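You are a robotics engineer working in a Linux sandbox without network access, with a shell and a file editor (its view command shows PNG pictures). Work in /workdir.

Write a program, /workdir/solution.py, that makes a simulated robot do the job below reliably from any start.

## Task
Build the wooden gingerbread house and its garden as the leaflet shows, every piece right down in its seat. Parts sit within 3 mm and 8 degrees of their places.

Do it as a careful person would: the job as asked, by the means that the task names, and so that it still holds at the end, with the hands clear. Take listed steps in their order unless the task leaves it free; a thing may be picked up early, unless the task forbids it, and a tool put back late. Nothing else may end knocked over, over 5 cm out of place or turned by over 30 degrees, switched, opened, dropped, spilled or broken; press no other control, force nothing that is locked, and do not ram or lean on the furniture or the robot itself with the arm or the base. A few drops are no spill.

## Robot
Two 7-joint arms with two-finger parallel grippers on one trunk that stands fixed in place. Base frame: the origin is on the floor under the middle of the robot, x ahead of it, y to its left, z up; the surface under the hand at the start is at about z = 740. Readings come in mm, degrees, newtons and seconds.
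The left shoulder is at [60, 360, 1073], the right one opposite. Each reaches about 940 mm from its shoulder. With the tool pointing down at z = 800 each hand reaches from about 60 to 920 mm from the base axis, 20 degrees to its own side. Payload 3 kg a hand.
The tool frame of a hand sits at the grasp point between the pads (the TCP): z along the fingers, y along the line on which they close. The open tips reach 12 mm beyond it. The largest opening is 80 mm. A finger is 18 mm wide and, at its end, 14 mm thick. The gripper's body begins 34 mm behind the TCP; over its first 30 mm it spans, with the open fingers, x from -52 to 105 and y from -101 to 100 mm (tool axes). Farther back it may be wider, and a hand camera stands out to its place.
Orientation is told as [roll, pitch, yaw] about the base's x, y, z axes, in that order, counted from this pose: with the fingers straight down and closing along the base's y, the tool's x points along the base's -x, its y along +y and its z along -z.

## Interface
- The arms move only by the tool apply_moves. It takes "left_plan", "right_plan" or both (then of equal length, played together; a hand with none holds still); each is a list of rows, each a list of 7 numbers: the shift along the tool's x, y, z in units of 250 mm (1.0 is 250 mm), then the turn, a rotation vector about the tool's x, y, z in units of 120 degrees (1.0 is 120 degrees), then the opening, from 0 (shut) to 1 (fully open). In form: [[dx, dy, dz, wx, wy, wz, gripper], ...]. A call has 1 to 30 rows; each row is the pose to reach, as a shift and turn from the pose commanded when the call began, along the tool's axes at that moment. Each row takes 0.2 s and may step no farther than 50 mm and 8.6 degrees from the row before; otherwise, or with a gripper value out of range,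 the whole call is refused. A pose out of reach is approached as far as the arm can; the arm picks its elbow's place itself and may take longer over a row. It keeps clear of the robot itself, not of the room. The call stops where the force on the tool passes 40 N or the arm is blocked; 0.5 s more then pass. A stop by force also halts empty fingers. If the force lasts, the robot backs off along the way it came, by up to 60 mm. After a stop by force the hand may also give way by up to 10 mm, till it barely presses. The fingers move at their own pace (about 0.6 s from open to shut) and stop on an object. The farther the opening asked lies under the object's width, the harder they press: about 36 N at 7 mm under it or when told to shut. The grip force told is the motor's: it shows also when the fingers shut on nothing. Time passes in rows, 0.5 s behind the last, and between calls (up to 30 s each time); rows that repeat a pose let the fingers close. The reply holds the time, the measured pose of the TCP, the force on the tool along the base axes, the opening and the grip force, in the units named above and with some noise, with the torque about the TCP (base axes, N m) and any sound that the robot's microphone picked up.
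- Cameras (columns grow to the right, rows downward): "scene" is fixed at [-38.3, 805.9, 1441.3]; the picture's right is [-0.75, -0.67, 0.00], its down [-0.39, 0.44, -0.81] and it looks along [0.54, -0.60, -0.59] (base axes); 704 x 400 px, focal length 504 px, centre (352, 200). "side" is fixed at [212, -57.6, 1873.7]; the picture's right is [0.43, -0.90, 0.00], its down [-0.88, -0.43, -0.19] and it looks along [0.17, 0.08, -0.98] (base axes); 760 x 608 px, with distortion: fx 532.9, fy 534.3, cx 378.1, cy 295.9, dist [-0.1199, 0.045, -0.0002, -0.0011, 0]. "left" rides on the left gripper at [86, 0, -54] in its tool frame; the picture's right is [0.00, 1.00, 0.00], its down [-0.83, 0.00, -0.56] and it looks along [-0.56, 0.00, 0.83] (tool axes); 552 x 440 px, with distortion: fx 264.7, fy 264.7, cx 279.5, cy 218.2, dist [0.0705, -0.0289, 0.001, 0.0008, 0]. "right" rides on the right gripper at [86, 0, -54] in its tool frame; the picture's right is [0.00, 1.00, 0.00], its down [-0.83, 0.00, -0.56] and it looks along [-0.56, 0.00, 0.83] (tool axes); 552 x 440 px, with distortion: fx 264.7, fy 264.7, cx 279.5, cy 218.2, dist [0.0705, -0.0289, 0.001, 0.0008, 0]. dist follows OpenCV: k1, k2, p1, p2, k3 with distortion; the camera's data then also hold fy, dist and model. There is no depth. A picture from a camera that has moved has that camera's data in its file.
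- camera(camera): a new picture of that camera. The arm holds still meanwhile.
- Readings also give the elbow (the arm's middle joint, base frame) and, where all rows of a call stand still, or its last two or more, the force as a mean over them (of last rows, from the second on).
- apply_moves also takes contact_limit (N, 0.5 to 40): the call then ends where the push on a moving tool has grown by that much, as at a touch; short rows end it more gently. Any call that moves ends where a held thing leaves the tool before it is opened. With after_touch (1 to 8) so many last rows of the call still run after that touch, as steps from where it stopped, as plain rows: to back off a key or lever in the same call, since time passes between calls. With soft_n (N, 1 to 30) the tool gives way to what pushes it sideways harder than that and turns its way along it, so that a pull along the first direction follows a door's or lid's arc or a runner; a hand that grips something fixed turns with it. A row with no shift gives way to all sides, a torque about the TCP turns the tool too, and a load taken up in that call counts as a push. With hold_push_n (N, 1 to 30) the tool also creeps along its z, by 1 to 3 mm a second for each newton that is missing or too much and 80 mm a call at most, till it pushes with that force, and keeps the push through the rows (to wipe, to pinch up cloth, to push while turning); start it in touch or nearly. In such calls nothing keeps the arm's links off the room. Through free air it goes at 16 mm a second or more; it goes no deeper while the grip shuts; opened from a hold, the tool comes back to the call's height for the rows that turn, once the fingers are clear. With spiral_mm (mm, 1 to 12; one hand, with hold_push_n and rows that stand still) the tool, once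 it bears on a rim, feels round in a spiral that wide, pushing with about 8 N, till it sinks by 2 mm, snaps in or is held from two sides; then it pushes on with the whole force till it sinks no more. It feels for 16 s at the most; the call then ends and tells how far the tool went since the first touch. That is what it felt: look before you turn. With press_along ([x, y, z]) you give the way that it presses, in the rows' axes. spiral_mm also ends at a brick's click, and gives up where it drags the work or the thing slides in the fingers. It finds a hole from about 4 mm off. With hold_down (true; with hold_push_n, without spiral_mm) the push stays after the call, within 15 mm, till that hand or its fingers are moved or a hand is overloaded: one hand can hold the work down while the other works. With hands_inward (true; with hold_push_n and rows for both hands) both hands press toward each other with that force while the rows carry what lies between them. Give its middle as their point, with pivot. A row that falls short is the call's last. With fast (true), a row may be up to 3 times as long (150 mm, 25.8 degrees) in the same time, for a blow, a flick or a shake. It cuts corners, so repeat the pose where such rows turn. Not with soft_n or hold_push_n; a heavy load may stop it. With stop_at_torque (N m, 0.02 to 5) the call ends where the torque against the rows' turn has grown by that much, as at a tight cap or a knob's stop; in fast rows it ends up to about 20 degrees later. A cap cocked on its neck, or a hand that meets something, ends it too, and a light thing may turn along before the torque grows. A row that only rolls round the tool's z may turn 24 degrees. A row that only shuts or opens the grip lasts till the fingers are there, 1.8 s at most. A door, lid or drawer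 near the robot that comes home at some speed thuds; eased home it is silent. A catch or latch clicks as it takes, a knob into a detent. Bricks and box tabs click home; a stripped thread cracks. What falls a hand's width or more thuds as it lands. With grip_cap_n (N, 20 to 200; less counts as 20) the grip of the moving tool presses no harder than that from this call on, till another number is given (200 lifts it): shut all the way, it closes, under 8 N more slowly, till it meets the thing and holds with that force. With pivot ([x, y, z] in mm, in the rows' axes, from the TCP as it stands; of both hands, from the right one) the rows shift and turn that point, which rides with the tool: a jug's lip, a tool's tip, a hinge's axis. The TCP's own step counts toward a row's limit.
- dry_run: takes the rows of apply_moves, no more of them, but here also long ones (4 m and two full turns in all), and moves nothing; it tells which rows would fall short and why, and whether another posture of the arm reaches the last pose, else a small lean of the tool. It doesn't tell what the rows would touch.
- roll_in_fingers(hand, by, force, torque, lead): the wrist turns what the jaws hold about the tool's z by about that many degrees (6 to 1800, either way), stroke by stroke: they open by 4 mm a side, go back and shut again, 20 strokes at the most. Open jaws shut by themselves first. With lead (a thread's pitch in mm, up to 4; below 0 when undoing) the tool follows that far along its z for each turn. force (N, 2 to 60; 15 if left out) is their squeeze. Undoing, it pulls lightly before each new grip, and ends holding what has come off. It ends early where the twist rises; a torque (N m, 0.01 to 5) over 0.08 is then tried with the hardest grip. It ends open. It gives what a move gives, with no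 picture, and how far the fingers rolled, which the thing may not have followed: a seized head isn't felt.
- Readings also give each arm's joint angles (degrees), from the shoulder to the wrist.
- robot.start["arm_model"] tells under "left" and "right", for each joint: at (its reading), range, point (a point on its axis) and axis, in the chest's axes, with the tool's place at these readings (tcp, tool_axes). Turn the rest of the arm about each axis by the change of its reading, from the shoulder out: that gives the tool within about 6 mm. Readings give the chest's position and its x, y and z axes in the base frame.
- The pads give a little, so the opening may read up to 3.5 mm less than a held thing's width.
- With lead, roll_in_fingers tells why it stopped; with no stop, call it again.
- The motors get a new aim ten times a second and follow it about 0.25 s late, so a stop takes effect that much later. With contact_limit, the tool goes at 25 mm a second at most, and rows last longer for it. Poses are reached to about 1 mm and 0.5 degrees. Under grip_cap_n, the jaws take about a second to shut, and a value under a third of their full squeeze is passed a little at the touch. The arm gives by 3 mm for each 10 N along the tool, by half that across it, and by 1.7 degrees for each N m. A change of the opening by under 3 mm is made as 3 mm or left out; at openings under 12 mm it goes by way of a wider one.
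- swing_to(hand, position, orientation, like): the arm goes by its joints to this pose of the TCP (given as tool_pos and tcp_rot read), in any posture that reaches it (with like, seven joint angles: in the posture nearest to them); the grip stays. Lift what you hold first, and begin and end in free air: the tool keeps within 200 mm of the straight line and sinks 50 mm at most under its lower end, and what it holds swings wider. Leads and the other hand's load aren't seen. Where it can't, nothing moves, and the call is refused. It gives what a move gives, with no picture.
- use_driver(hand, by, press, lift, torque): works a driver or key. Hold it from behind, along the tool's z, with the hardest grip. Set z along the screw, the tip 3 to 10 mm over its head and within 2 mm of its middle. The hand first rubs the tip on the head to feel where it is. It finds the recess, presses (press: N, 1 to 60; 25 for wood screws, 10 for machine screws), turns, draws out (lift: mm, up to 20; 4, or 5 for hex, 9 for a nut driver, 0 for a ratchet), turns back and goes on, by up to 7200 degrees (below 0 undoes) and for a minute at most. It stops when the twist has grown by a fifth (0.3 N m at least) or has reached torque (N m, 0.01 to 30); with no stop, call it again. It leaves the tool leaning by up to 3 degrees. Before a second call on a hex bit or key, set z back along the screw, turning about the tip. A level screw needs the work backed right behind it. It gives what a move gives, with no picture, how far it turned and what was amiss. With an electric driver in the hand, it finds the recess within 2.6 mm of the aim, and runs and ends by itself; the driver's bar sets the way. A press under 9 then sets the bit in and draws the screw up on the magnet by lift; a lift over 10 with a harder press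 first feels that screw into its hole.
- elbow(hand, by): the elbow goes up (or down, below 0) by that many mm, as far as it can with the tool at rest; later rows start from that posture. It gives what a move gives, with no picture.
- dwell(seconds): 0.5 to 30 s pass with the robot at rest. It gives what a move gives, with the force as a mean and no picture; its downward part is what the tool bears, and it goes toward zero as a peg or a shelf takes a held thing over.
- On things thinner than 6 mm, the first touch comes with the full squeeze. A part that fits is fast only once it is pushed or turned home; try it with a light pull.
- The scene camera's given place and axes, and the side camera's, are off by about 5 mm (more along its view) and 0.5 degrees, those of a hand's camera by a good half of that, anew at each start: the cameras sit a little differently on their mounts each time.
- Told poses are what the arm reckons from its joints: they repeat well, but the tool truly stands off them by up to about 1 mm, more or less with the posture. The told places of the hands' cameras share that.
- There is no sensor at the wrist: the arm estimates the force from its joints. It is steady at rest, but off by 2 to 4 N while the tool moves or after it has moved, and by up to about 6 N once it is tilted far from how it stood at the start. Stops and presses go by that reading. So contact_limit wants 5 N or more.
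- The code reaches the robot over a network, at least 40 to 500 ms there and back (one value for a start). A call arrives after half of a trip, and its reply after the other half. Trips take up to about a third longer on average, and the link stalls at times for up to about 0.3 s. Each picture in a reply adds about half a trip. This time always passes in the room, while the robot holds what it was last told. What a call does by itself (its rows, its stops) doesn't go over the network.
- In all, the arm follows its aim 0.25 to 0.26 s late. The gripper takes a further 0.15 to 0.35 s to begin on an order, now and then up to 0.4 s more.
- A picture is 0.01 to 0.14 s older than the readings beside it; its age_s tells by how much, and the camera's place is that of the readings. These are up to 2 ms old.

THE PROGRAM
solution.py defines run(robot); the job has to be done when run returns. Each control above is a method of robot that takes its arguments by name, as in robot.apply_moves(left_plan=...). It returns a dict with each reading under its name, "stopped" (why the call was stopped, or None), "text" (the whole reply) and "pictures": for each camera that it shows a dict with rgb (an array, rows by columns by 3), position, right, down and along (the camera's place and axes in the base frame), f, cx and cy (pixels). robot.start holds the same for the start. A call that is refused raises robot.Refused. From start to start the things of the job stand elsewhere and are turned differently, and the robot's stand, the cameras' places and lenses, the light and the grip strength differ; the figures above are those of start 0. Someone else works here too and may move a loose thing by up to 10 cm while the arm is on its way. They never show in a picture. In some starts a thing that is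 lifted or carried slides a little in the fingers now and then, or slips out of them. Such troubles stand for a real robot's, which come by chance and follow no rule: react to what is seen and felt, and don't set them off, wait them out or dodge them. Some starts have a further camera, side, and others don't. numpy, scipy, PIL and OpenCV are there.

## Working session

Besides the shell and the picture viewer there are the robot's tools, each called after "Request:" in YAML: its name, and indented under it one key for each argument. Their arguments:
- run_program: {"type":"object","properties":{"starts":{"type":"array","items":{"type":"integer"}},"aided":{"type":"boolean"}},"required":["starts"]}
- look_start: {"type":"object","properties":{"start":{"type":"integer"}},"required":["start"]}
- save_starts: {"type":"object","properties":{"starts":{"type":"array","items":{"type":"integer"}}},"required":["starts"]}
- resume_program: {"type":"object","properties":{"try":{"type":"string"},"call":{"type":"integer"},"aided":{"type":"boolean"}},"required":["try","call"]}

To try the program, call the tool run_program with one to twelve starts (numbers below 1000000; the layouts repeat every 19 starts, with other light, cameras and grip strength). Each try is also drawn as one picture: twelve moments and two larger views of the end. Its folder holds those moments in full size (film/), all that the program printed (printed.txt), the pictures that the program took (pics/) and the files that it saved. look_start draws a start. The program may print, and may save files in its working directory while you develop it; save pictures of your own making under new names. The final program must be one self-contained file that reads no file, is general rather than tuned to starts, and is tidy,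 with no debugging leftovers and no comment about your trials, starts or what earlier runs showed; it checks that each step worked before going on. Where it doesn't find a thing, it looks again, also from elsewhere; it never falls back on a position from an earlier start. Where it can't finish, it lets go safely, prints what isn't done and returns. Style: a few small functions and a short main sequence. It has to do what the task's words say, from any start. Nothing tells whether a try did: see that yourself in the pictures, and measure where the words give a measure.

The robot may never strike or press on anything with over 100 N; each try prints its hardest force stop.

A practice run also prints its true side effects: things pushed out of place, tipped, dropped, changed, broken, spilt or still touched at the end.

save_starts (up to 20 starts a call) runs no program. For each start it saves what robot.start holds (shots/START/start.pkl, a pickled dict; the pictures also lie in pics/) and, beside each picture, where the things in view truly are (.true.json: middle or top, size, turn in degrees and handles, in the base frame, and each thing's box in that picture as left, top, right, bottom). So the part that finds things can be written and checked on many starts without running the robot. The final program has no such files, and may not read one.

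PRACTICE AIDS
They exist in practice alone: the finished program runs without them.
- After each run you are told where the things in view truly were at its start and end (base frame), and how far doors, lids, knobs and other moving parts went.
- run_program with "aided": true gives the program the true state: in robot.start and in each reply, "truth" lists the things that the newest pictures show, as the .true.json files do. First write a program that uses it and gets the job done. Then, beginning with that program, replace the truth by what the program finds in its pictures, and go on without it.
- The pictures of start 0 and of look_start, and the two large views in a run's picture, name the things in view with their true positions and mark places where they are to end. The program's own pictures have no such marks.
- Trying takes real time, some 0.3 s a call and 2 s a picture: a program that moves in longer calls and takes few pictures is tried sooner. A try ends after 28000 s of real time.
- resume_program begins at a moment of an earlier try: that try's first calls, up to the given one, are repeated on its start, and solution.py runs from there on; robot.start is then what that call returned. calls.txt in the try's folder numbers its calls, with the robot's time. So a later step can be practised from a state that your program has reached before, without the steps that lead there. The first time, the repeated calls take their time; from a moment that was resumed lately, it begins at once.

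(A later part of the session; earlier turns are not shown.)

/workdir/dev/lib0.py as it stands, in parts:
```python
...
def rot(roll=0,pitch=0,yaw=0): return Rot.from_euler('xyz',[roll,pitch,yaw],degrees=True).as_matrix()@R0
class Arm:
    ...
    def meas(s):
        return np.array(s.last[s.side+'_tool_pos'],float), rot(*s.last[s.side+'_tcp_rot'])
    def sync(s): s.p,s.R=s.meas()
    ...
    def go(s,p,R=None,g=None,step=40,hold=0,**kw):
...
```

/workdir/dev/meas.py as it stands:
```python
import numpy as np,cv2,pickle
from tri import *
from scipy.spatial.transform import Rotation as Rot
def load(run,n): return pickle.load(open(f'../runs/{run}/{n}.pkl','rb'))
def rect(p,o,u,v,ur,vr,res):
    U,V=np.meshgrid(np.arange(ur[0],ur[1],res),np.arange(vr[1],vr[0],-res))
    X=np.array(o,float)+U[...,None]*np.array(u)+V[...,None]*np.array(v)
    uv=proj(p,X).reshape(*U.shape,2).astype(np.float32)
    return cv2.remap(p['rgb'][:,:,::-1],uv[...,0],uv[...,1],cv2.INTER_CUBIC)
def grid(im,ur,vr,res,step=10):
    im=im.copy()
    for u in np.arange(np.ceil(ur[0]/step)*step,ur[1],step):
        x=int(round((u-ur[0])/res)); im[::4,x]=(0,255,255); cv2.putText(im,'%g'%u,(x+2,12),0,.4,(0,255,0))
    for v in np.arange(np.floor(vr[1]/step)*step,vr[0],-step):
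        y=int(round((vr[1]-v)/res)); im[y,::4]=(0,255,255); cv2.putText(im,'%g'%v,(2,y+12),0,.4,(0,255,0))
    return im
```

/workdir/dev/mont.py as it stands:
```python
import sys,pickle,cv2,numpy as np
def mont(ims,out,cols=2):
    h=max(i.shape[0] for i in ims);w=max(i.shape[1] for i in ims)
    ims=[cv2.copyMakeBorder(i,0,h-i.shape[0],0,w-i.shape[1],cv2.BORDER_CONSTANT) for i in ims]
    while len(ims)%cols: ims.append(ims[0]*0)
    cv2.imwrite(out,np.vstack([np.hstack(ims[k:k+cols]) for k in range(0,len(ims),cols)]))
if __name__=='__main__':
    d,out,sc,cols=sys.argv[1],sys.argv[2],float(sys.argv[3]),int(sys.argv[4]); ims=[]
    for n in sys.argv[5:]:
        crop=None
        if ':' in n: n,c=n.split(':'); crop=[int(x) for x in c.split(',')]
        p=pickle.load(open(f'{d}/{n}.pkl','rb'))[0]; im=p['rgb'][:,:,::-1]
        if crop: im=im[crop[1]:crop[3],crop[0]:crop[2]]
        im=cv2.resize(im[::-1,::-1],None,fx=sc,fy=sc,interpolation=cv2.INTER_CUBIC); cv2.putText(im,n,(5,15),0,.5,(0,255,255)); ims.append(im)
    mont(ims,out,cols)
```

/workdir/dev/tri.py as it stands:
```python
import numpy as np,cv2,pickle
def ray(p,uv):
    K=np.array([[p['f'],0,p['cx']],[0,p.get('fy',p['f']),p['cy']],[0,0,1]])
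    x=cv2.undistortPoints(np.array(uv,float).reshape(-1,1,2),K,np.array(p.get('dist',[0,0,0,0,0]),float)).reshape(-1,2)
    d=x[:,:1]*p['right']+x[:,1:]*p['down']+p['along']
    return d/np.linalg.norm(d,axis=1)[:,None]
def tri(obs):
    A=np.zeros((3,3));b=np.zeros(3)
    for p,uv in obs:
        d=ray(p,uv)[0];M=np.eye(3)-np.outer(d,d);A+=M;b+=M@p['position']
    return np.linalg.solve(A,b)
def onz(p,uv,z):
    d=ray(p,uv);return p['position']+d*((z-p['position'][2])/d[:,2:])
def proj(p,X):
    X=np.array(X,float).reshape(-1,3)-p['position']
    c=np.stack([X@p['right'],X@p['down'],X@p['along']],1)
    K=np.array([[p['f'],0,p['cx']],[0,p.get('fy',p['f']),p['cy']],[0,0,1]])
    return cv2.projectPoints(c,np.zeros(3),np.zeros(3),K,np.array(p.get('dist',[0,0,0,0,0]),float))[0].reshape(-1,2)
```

Request:
run_program:
  starts: [0]
  aided: true

```text
start 0: the program ran to its end; ended at 398 s after 226 calls; force stops 2, the hardest at 40 N; side effects: none; picture: runs/004_start0/film.png
truly, at the start (base frame, mm): snowy base board middle [541.0, 78.0, 749.0], turned -86.0 degrees; grooved corner post middle [548.0, -125.0, 787.0], turned -90.0 degrees; grooved corner post middle [548.0, -185.0, 787.0], turned -90.0 degrees; grooved corner post middle [548.0, -245.0, 787.0], turned -90.0 degrees; grooved corner post middle [548.0, -305.0, 787.0], turned -90.0 degrees; window wall middle [534.0, 326.0, 788.0], turned -77.0 degrees; window wall middle [582.0, 338.0, 788.0], turned -77.0 degrees; door gable middle [631.0, 349.0, 809.0], turned -77.0 degrees; door gable middle [680.0, 360.0, 809.0], turned -77.0 degrees; white ridge beam middle [362.0, 146.0, 753.0], turned -14.0 degrees; roof panel middle [403.0, 339.0, 756.0], turned -19.0 degrees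; roof panel middle [576.0, 555.0, 756.0], turned -56.0 degrees; red chimney middle [356.0, -199.0, 763.0], turned -59.0 degrees; wooden lollipop middle [618.0, -165.0, 791.0], turned -90.0 degrees; wooden lollipop middle [618.0, -265.0, 791.0], turned -90.0 degrees; wooden gumdrop middle [695.0, -229.0, 756.0], turned -172.0 degrees
truly, at the end (base frame, mm): snowy base board middle [541.0, 78.0, 749.0], turned -86.0 degrees; grooved corner post middle [548.0, -125.0, 787.0], turned -90.0 degrees; grooved corner post middle [542.0, -218.0, 768.0], turned 38.0 degrees; grooved corner post middle [549.0, -245.0, 787.0], turned -90.0 degrees; grooved corner post middle [549.0, -305.0, 787.0], turned -90.0 degrees; window wall middle [533.0, 326.0, 788.0], turned -77.0 degrees; window wall middle [582.0, 338.0, 788.0], turned -77.0 degrees; door gable middle [631.0, 349.0, 809.0], turned -77.0 degrees; door gable middle [680.0, 360.0, 809.0], turned -77.0 degrees; white ridge beam middle [361.0, 146.0, 753.0], turned -14.0 degrees; roof panel middle [404.0, 339.0, 756.0], turned -19.0 degrees; roof panel middle [576.0, 555.0, 756.0], turned -56.0 degrees; red chimney middle [348.0, -188.0, 751.0], turned -59.0 degrees; wooden lollipop middle [618.0, -165.0, 791.0], turned -90.0 degrees; wooden lollipop middle [618.0, -265.0, 791.0], turned -90.0 degrees; wooden gumdrop middle [695.0, -230.0, 756.0], turned -171.0 degrees
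w 5 (right hand): the force on the tool changed by as much as was asked; the commanded pose now lies on the row's line, as far along as the tool got [ 0.8 -0.4 13.6]
chim grip 19.5 28.8 [1.4, -0.9, 0.1] [] [ 0.2  0.7 -0.3]
STOP stopped in row 6 (right hand): the force on the tool changed by as much as was asked; the commanded pose now lies on the row's line, as far along as the tool got []
chim back stopped in row 6 (right hand): the force on the tool changed by as much as was asked; the commanded pose now lies on the row's line, as far along as the tool got [0.  1.2 1.6]
gum grip 16.9 25.1 [0.8, -0.8, 2.2] [] [-0.7 -0.9  1.3]
gum back None [-0.3 -0.7  1.5]
wall grip 5.5 36.3 [2.8, 0.3, -0.7] [] [-0.4 -0.2 -1.1]
STOP stopped in row 5 (left hand): the force on the tool changed by as much as was asked; the commanded pose now lies on the row's line, as far along as the tool got []
wall back stopped in row 5 (left hand): the force on the tool changed by as much as was asked; the commanded pose now lies on the row's line, as far along as the tool got [-0.2 -0.3 12.9]
gable grip 5.7 35.6 [0.3, 0.3, 1.0] [] [-0.4  0.4  0.5]
STOP None ['left hand out of reach, approached as far as the arm can: row 12 (row 12: joint 1, 7 at its end (1 is at the shoulder); short by 2.0 mm and 9.0 degrees)']
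STOP stopped in row 5 (left hand): the force on the tool changed by as much as was asked; the commanded pose now lies on the row's line, as far along as the tool got []
gable back stopped in row 5 (left hand): the force on the tool changed by as much as was asked; the commanded pose now lies on the row's line, as far along as the tool got [ 1.6 -0.3 13.5]
beam grip 13.8 29.6 [0.2, -1.1, -0.1] [] [-0.5 -0.4 -0.2]
beam back None [-0.3 -0.3  0.4]
STOP stopped in row 5 (left hand): the force on the tool passed its limit at 40 N (the readings are from after the stop); the commanded pose is now the measured one []
STOP stopped in row 2 (left hand): the force on the tool passed its limit at 40 N (the readings are from after the stop); the commanded pose is now the measured one []
roof grip 31.7 0.1 [2.7, -1.0, -0.2] [] [-0.7  0.   2.3]
STOP stopped in row 3 (left hand): the force on the tool changed by as much as was asked; the commanded pose now lies on the row's line, as far along as the tool got []
roof back stopped in row 3 (left hand): the force on the tool changed by as much as was asked; the commanded pose now lies on the row's line, as far along as the tool got [-0.3  0.2 23.1]
```

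```bash
cd /workdir; cat runs/004_start0/printed.txt | cut -c1-200
```

```text
post grip 19.8 29.2 [1.3, -1.3, 1.5] [] [-0.2 -0.2  0. ]
STOP stopped in row 3 (right hand): the held thing left the tool; the commanded pose is now the measured one []
post back None [0.3 0.1 0.4]
lolly grip 9.6 28.6 [2.0, -0.4, 1.8] [] [-0.2 -0.1  0. ]
lolly back None [ 0.2 -0.5  0.2]
fence grip 5.7 34.0 [-9.0, -1.5, 28.1] [] [1.  0.8 9.8]
STOP stopped in row 5 (right hand): the force on the tool changed by as much as was asked; the commanded pose now lies on the row's line, as far along as the tool got []
fence back stopped in row 5 (right hand): the force on the tool changed by as much as was asked; the commanded pose now lies on the row's line, as far along as the tool got [ 0.8 -0.4 13.6]
chim grip 19.5 28.8 [1.4, -0.9, 0.1] [] [ 0.2  0.7 -0.3]
STOP stopped in row 6 (right hand): the force on the tool changed by as much as was asked; the commanded pose now lies on the row's line, as far along as the tool got []
chim back stopped in row 6 (right hand): the force on the tool changed by as much as was asked; the commanded pose now lies on the row's line, as far along as the tool got [0.  1.2 1.6]
gum grip 16.9 25.1 [0.8, -0.8, 2.2] [] [-0.7 -0.9  1.3]
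gum back None [-0.3 -0.7  1.5]
wall grip 5.5 36.3 [2.8, 0.3, -0.7] [] [-0.4 -0.2 -1.1]
STOP stopped in row 5 (left hand): the force on the tool changed by as much as was asked; the commanded pose now lies on the row's line, as far along as the tool got []
wall back stopped in row 5 (left hand): the force on the tool changed by as much as was asked; the commanded pose now lies on the row's line, as far along as the tool got [-0.2 -0.3 12.9]
gable grip 5.7 35.6 [0.3, 0.3, 1.0] [] [-0.4  0.4  0.5]
STOP None ['left hand out of reach, approached as far as the arm can: row 12 (row 12: joint 1, 7 at its end (1 is at the shoulder); short by 2.0 mm and 9.0 degrees)']
STOP stopped in row 5 (left hand): the force on the tool changed by as much as was asked; the commanded pose now lies on the row's line, as far along as the tool got []
gable back stopped in row 5 (left hand): the force on the tool changed by as much as was asked; the commanded pose now lies on the row's line, as far along as the tool got [ 1.6 -0.3 13.5]
beam grip 13.8 29.6 [0.2, -1.1, -0.1] [] [-0.5 -0.4 -0.2]
beam back None [-0.3 -0.3  0.4]
STOP stopped in row 5 (left hand): the force on the tool passed its limit at 40 N (the readings are from after the stop); the commanded pose is now the measured one []
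STOP stopped in row 2 (left hand): the force on the tool passed its limit at 40 N (the readings are from after the stop); the commanded pose is now the measured one []
roof grip 31.7 0.1 [2.7, -1.0, -0.2] [] [-0.7  0.   2.3]
STOP stopped in row 3 (left hand): the force on the tool changed by as much as was asked; the commanded pose now lies on the row's line, as far along as the tool got []
roof back stopped in row 3 (left hand): the force on the tool changed by as much as was asked; the commanded pose now lies on the row's line, as far along as the tool got [-0.3  0.2 23.1]
```

```bash
cd /workdir/dev; R=../runs/004_start0; python3 mont.py $R ../pics/a.png 0.95 3 hand0 hand1 hand2 post_grip post_own fence_grip roof_pre roof_grip gable_own;  python3 mont.py $R ../pics/b.png 2 3 lolly_a:150,120,410,320 fence_a:150,120,410,320 chim_a:150,120,410,320 gum_a:150,120,410,320 wall_b:150,120,410,320 wall_a:150,120,410,320 gable_b:150,120,410,320 beam_a:150,120,410,320 beam_b:150,120,410,320
```

```text
(no output)
```

View /workdir/pics/a.png

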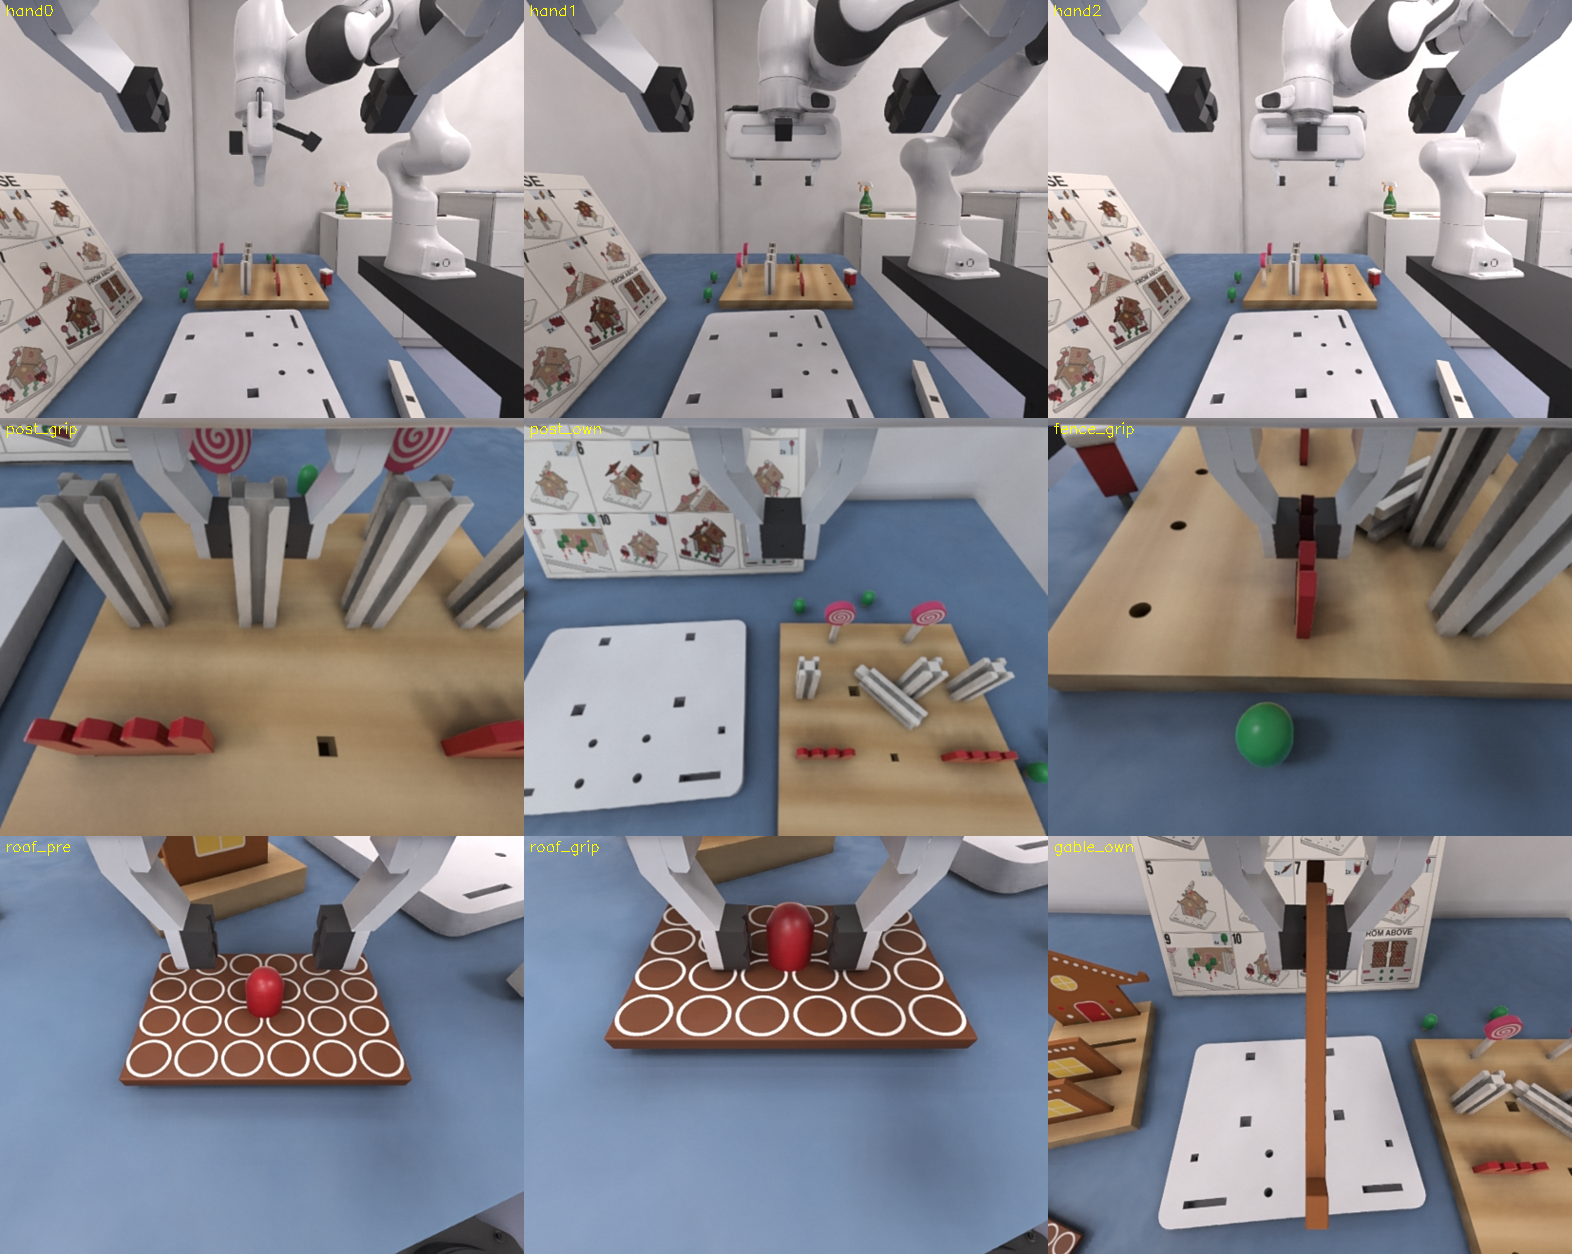

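View /workdir/pics/b.png

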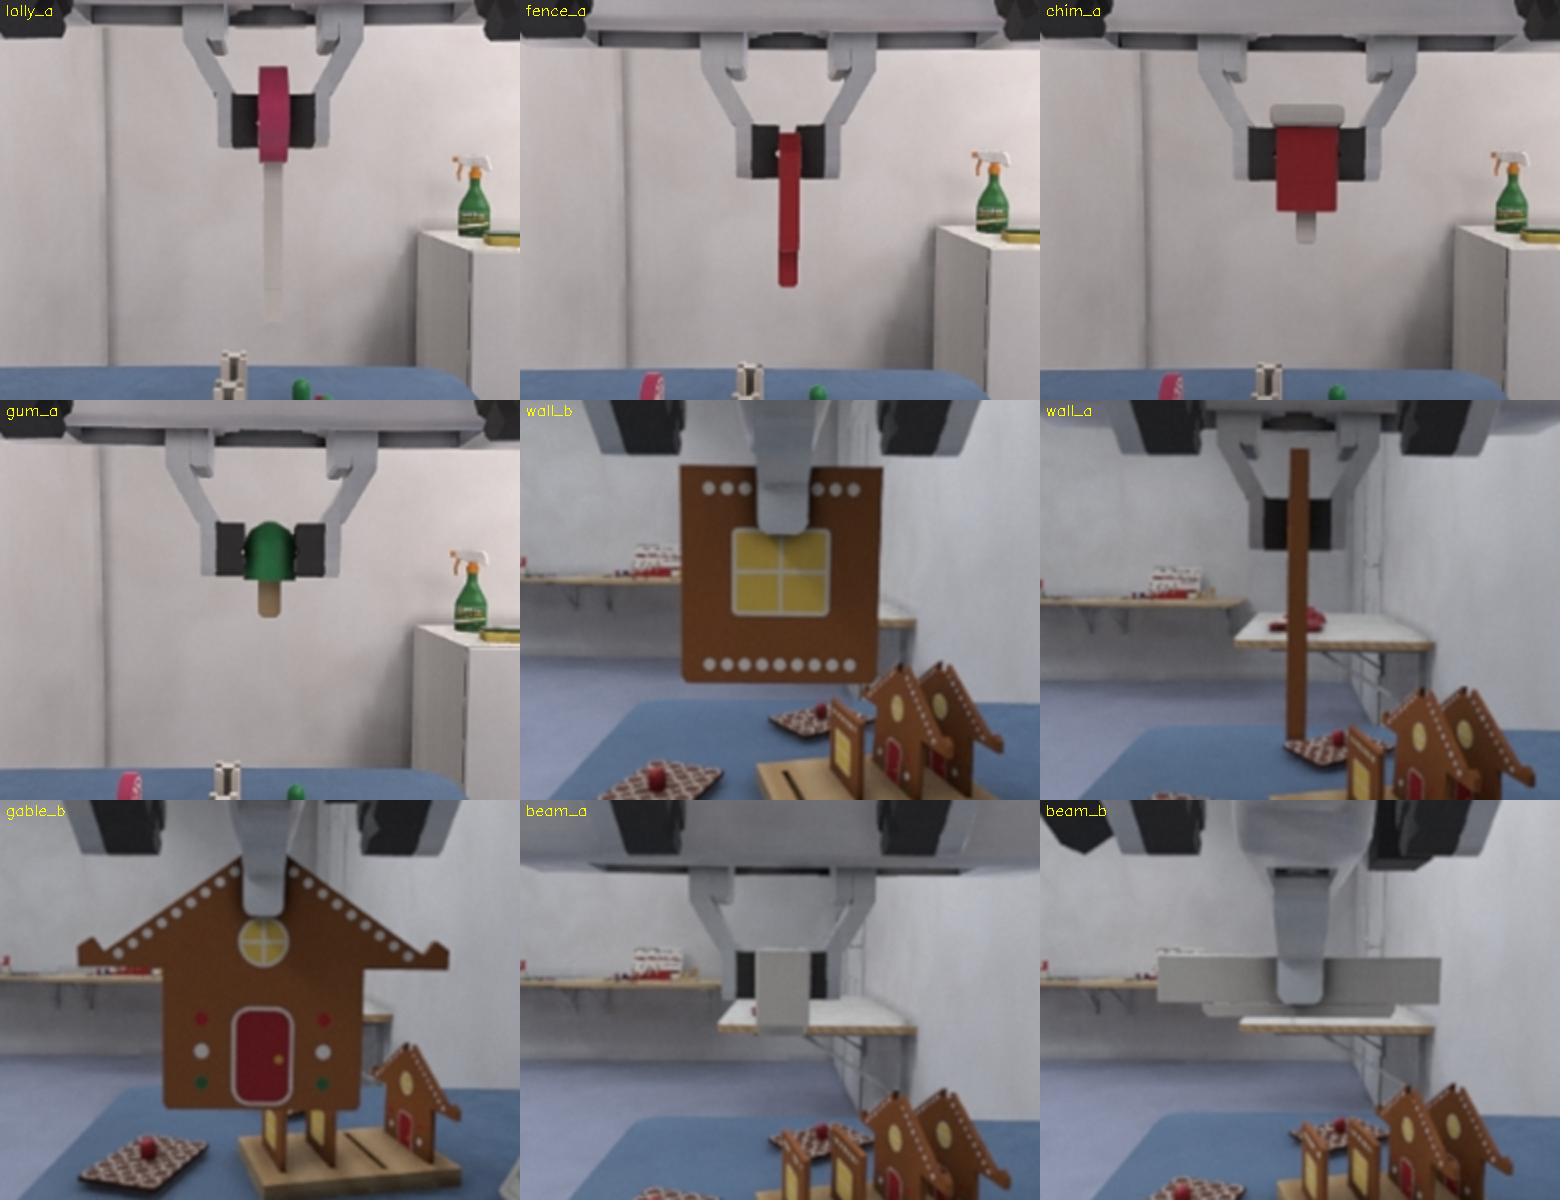

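```bash
cd /workdir/dev; cat >> meas.py <<'EOF'
def Rz(a): return Rot.from_euler('z',a,degrees=True).as_matrix()
def cal(p,x=(3.1,-1.6,-0.9,-0.22,-0.14,-0.19)):
    x=np.array(x);M=np.stack([p['right'],p['down'],p['along']],1); M2=M@Rot.from_rotvec(x[3:6],degrees=True).as_matrix()
    q=dict(p);q['position']=p['position']+M@x[:3];q['right'],q['down'],q['along']=M2.T;return q
def rg(p,o,u,v,ur,vr,res,step=10): return grid(rect(p,o,u,v,ur,vr,res),ur,vr,res,step)
from mont import mont
EOF
python3 - <<'EOF'
from meas import *
Z=np.array([0,0,1.]);R=Rz(-77)
a=rg(cal(load('003_start0','gable0')[0]),np.array([631,349,745.])-3*R[:,1],R[:,0],Z,(-95,95),(55,135),.125)
p=load('004_start0','gable_b')[0]
b=rg(p,np.array([520,60-3,1000-108.]),[1,0,0],Z,(-95,95),(-5,85),.125)
mont([a,b],'../pics/a.png',1)
X=np.array([1.,0,0]);Y=np.array([0,1.,0])
ims=[]
ims.append(rg(cal(load('004_start0','chim_a')[0]),[520,-60+10,1000],X,Z,(-25,25),(-40,20),.125,5))
ims.append(rg(cal(load('004_start0','gum_a')[0]),[520,-60,1000],X,Z,(-25,25),(-40,20),.125,5))
ims.append(rg(cal(load('004_start0','fence_b')[0]),[520,-60+3,1000],X,Z,(-35,35),(-50,10),.125,5))
ims.append(rg(load('003_start0','post0')[0],[548,-185,827],-Y,X,(-25,25),(-25,25),.125,5))
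R=Rz(-14)
ims.append(rg(cal(load('003_start0','beam0')[0]),np.array([362,146,740])-7*R[:,0],-R[:,1],Z,(-5,65),(-10,35),.125,5))
R=Rz(-19)
ims.append(rg(cal(load('003_start0','roof1')[0]),np.array([403,339,752]),-R[:,1],R[:,0],(-5,65),(-10,50),.125,5))
mont(ims,'../pics/b.png',3)
EOF
```

```text
(no output)
```

View /workdir/pics/a.png

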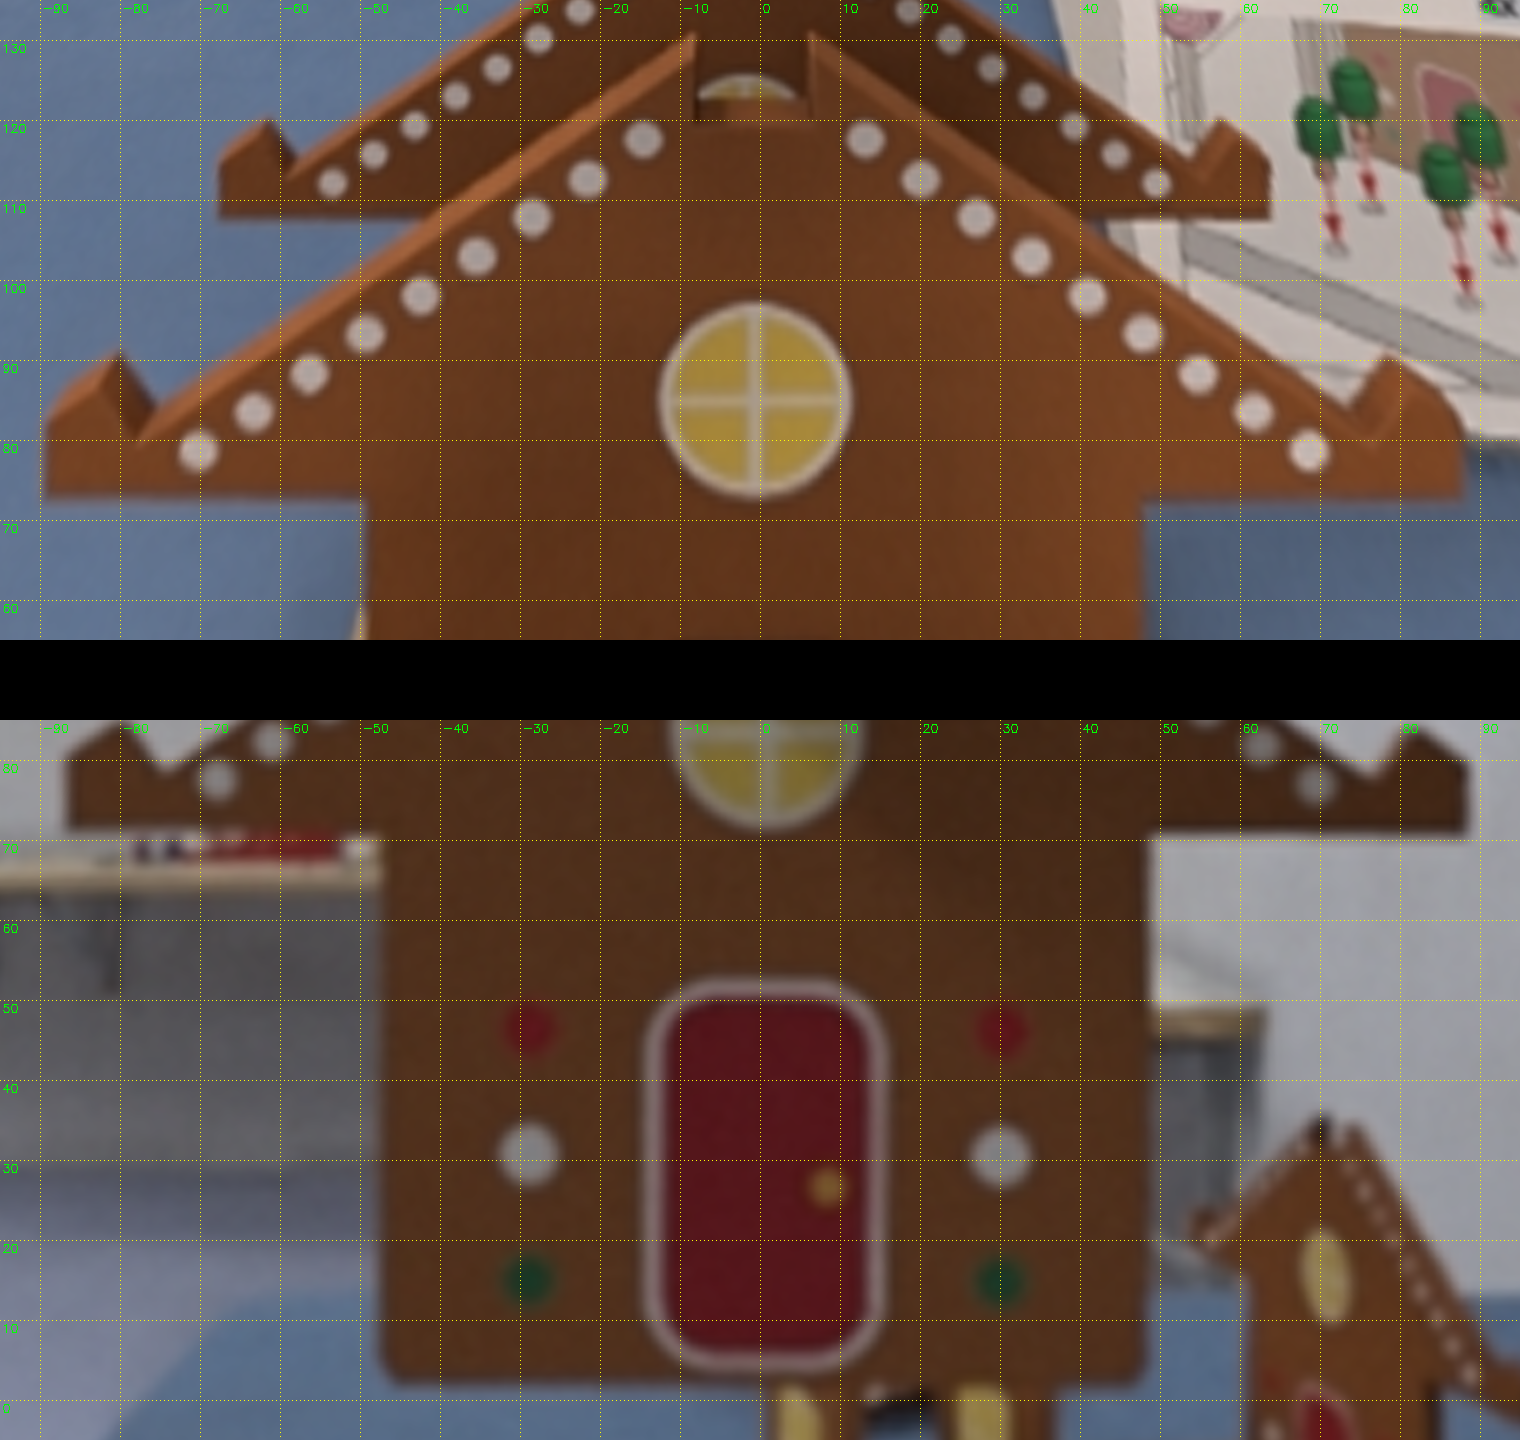

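View /workdir/pics/b.png

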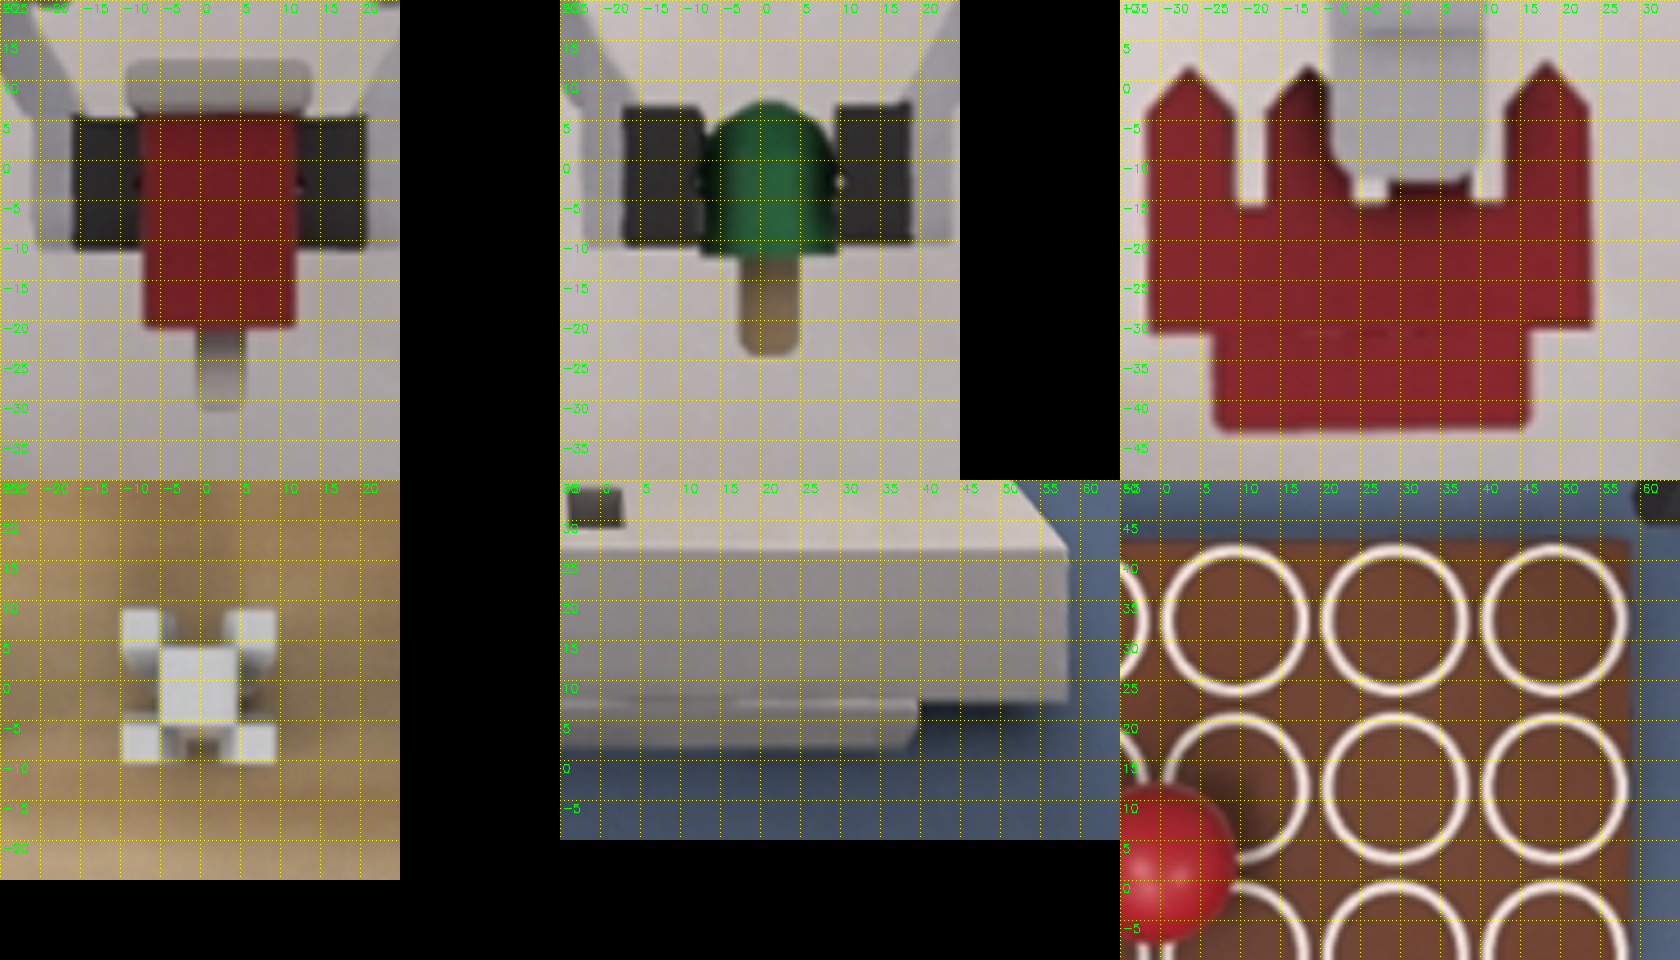

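```bash
cd /workdir/dev; python3 - <<'EOF'
from meas import *
X,Y,Z=np.eye(3)
ims=[]
p=cal(load('004_start0','hand0')[0])
ims.append(rg(p,[520,-60,1000],-X,Z,(-90,130),(-20,230),.4,20))
p=cal(load('004_start0','hand2')[0])
ims.append(rg(p,[520,-60+20,1000],-X,Z,(-120,120),(-20,230),.4,20))
p=cal(load('004_start0','gum_b')[0])
ims.append(rg(p,[520,-60,1000],-X,Z,(-70,120),(-30,100),.35,10))
p=cal(load('004_start0','gum_a')[0])
ims.append(rg(p,[520,-60,1000],-X,Z,(-110,110),(-30,100),.35,10))
mont(ims,'../pics/a.png',2)
ims=[]
p=load('003_start0','board4')[0];ims.append(cv2.resize(p['rgb'][280:440,20:200,::-1],None,fx=4,fy=4,interpolation=cv2.INTER_CUBIC))
p=load('004_start0','roof_pre')[0];ims.append(cv2.resize(p['rgb'][280:440,120:300,::-1],None,fx=4,fy=4,interpolation=cv2.INTER_CUBIC))
ims=[(255*(i/255)**.7).astype(np.uint8) for i in ims]
p=load('004_start0','beam_own')[0];ims.append(cv2.resize(p['rgb'][130:440,100:450,::-1],None,fx=2,fy=2,interpolation=cv2.INTER_CUBIC))
p=load('004_start0','wall_own')[0];ims.append(cv2.resize(p['rgb'][130:440,100:450,::-1],None,fx=2,fy=2,interpolation=cv2.INTER_CUBIC))
mont(ims,'../pics/b.png',2)
EOF
```

```text
(no output)
```

View /workdir/pics/a.png

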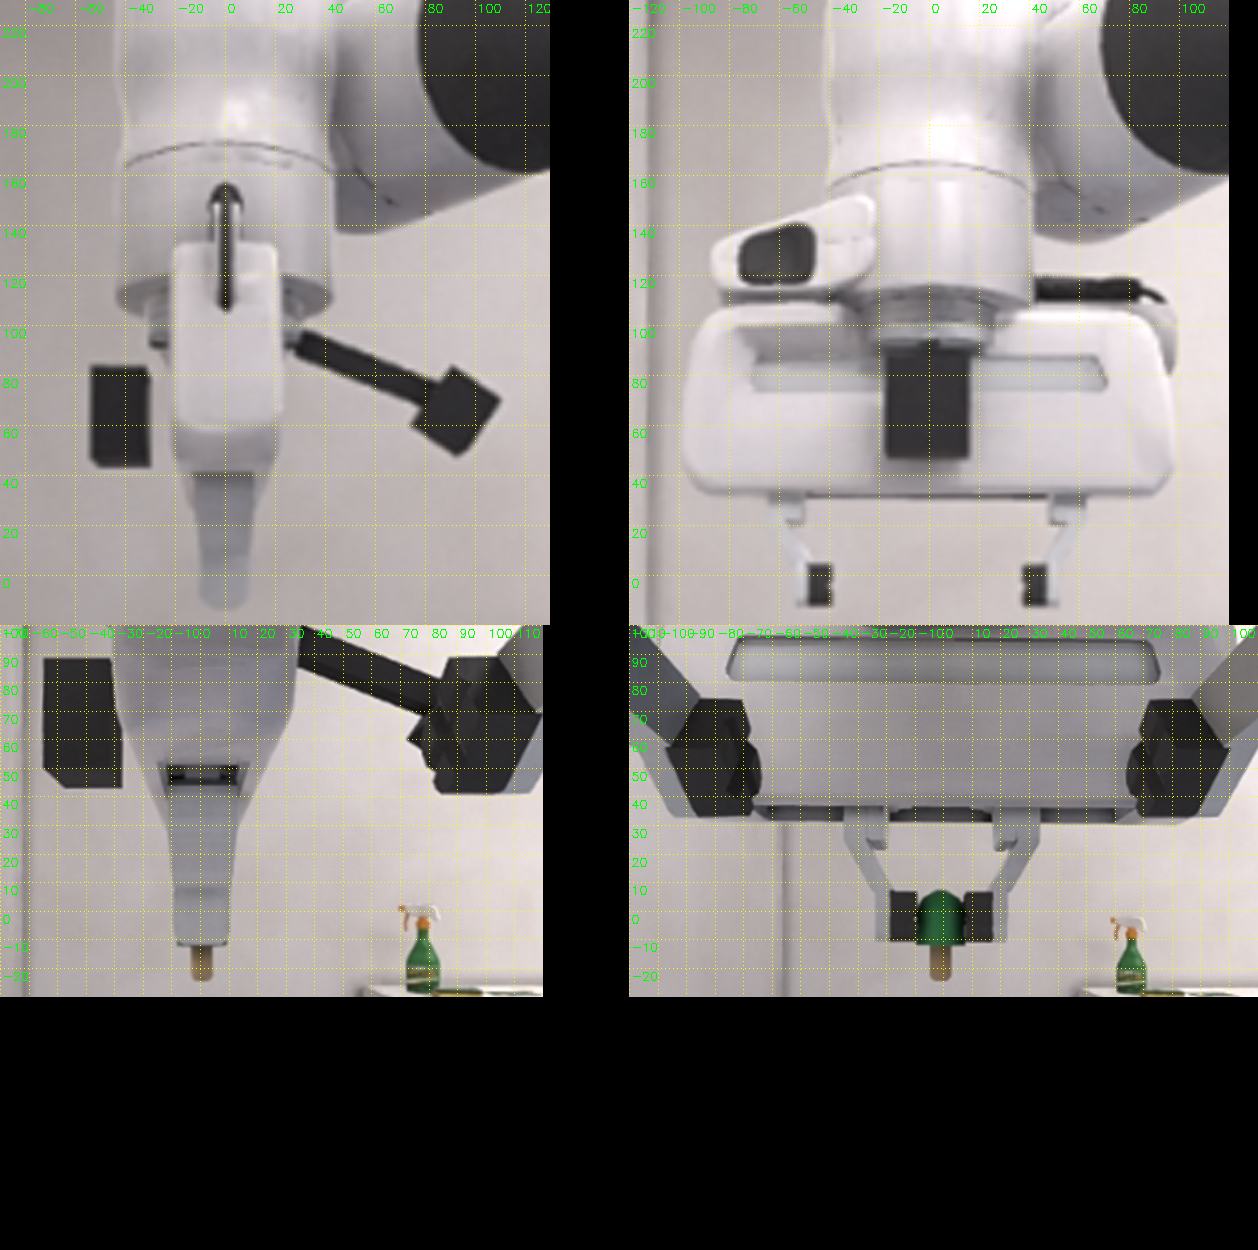

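View /workdir/pics/b.png

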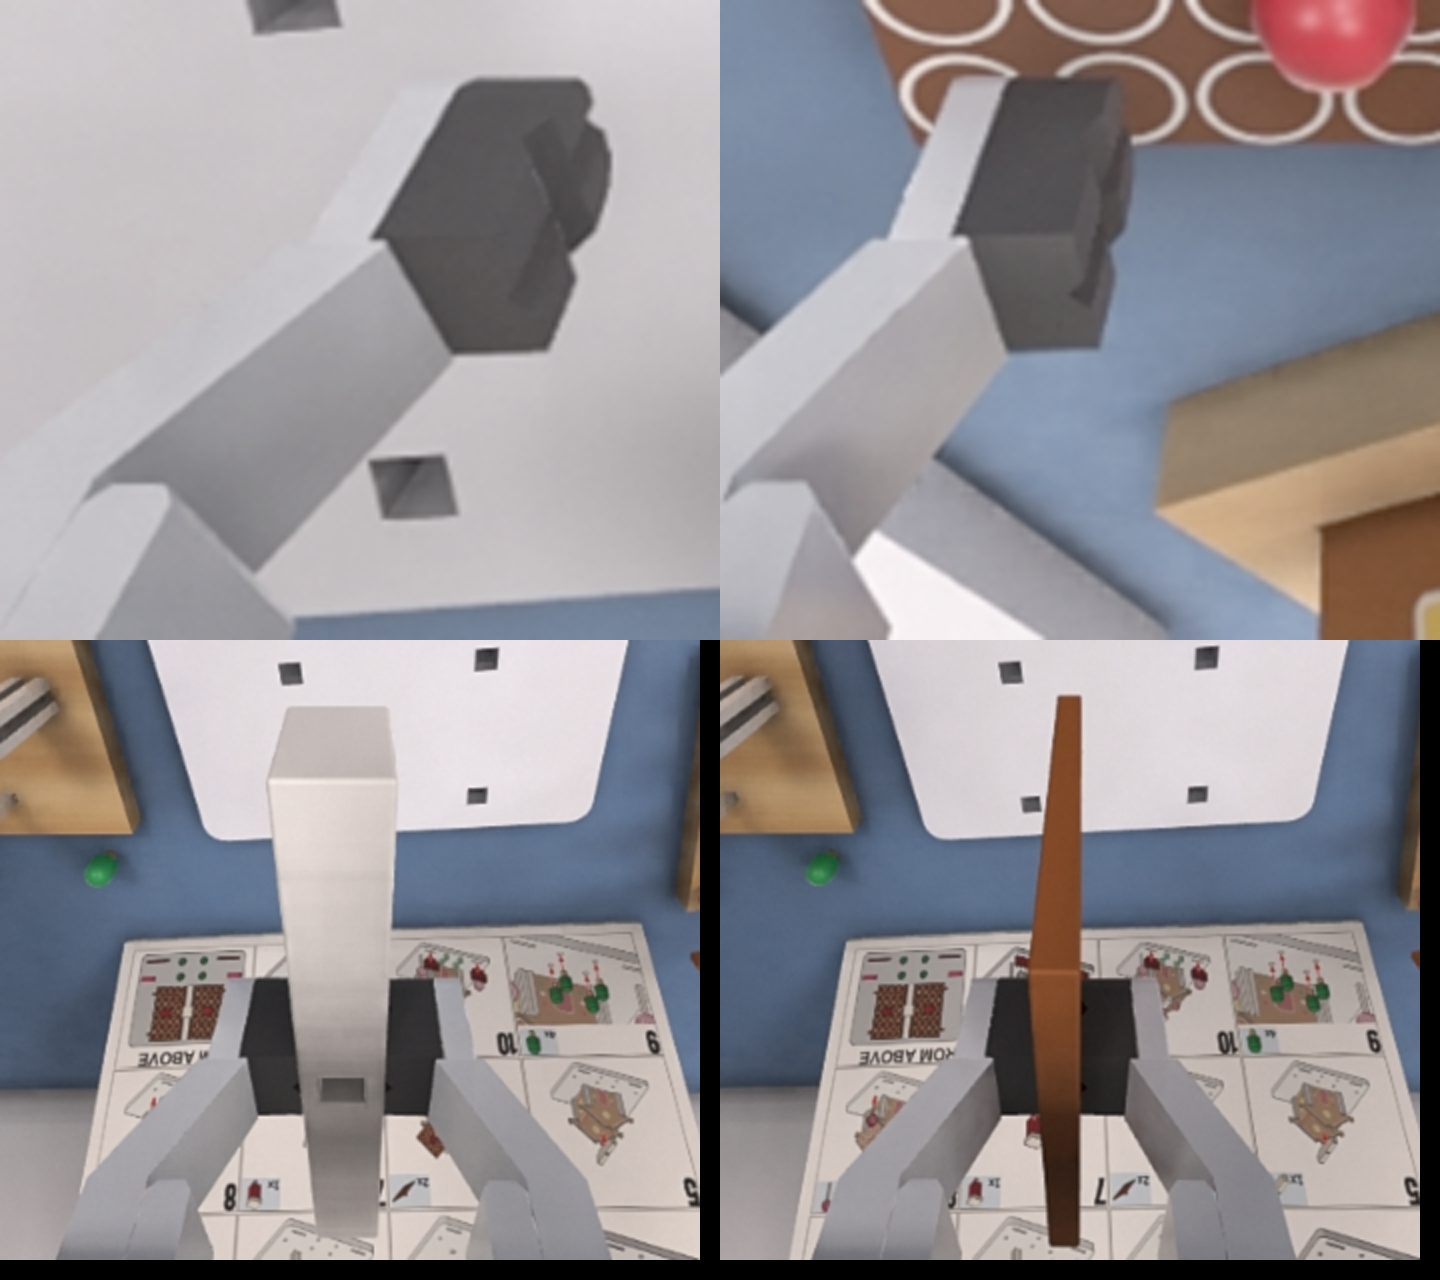

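```bash
cd /workdir/dev; cat lib0.py > ../solution.py; cat >> ../solution.py <<'EOF'
def run(robot):
    L=Arm(robot,'left'); Q=Arm(robot,'right'); out=[]
    L.go([L.p[0],L.p[1],1060]); Q.go([Q.p[0],Q.p[1],1060])
    Q.go([450,-520,1080])
    for A,sg in((L,1),(Q,-1)):
        for k,(x,y,z,pi,yaw) in enumerate([(430,60,1130,22,0),(600,150,1130,25,-20),(600,420,1130,30,0),(400,280,1130,30,0),(420,520,1130,22,0)]):
            R=Rot.from_euler('z',yaw*sg,degrees=True).as_matrix()@rot(0,pi,0)
            A.go(np.array([x,y*sg,z])-R@np.array([86,0,-54.]),R,hold=1)
            pic=robot.camera(camera=A.side)['pictures'][A.side]
            out.append((A.side,pic,{k:v for k,v in A.last.items() if k not in('pictures',)}))
    pickle.dump(out,open('survey.pkl','wb'))
    if abs(robot.start['left_tool_pos'][0]-533.3)<.1:
        o=robot.dry_run(left_plan=[[-1,-2,1,0,0,0.5,1],[-1.5,-3,1,0,0,0.5,1]]); print(o)
        o=robot.dry_run(left_plan=[[-0.2,-0.2,0.2,0,0,0.5,1]]); print(o)
        t=L.last['t']; o=robot.swing_to(hand='left',position=[550,200,950],orientation=[0,0,-90]); print(o['t']-t,o['text'][:330])
        t=o['t']; o=robot.swing_to(hand='left',position=[550,200,950],orientation=[0,0,-90],like=[60,30,-50,120,30,50,-70]); print(o['t']-t,o['text'][:330])
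        L.last=o; L.sync(); p0=L.p.copy()
        for d in [(0,0,0),(.3,0,0),(.6,0,0),(.6,.3,0),(.6,.6,0),(0,0,0),(-.3,0,0),(0,0,-3),(0,0,-6),(1,1,-6),(0,0,-26)]:
            o=L.go(p0+d); a=L.meas()[0]-p0; o=robot.dwell(seconds=.5); print(d,a.round(1),(np.array(o['left_tool_pos'])-p0).round(1),o['left_tcp_rot'],o['left_ft_force'],o['t'])
EOF
```

```text
(no output)
```

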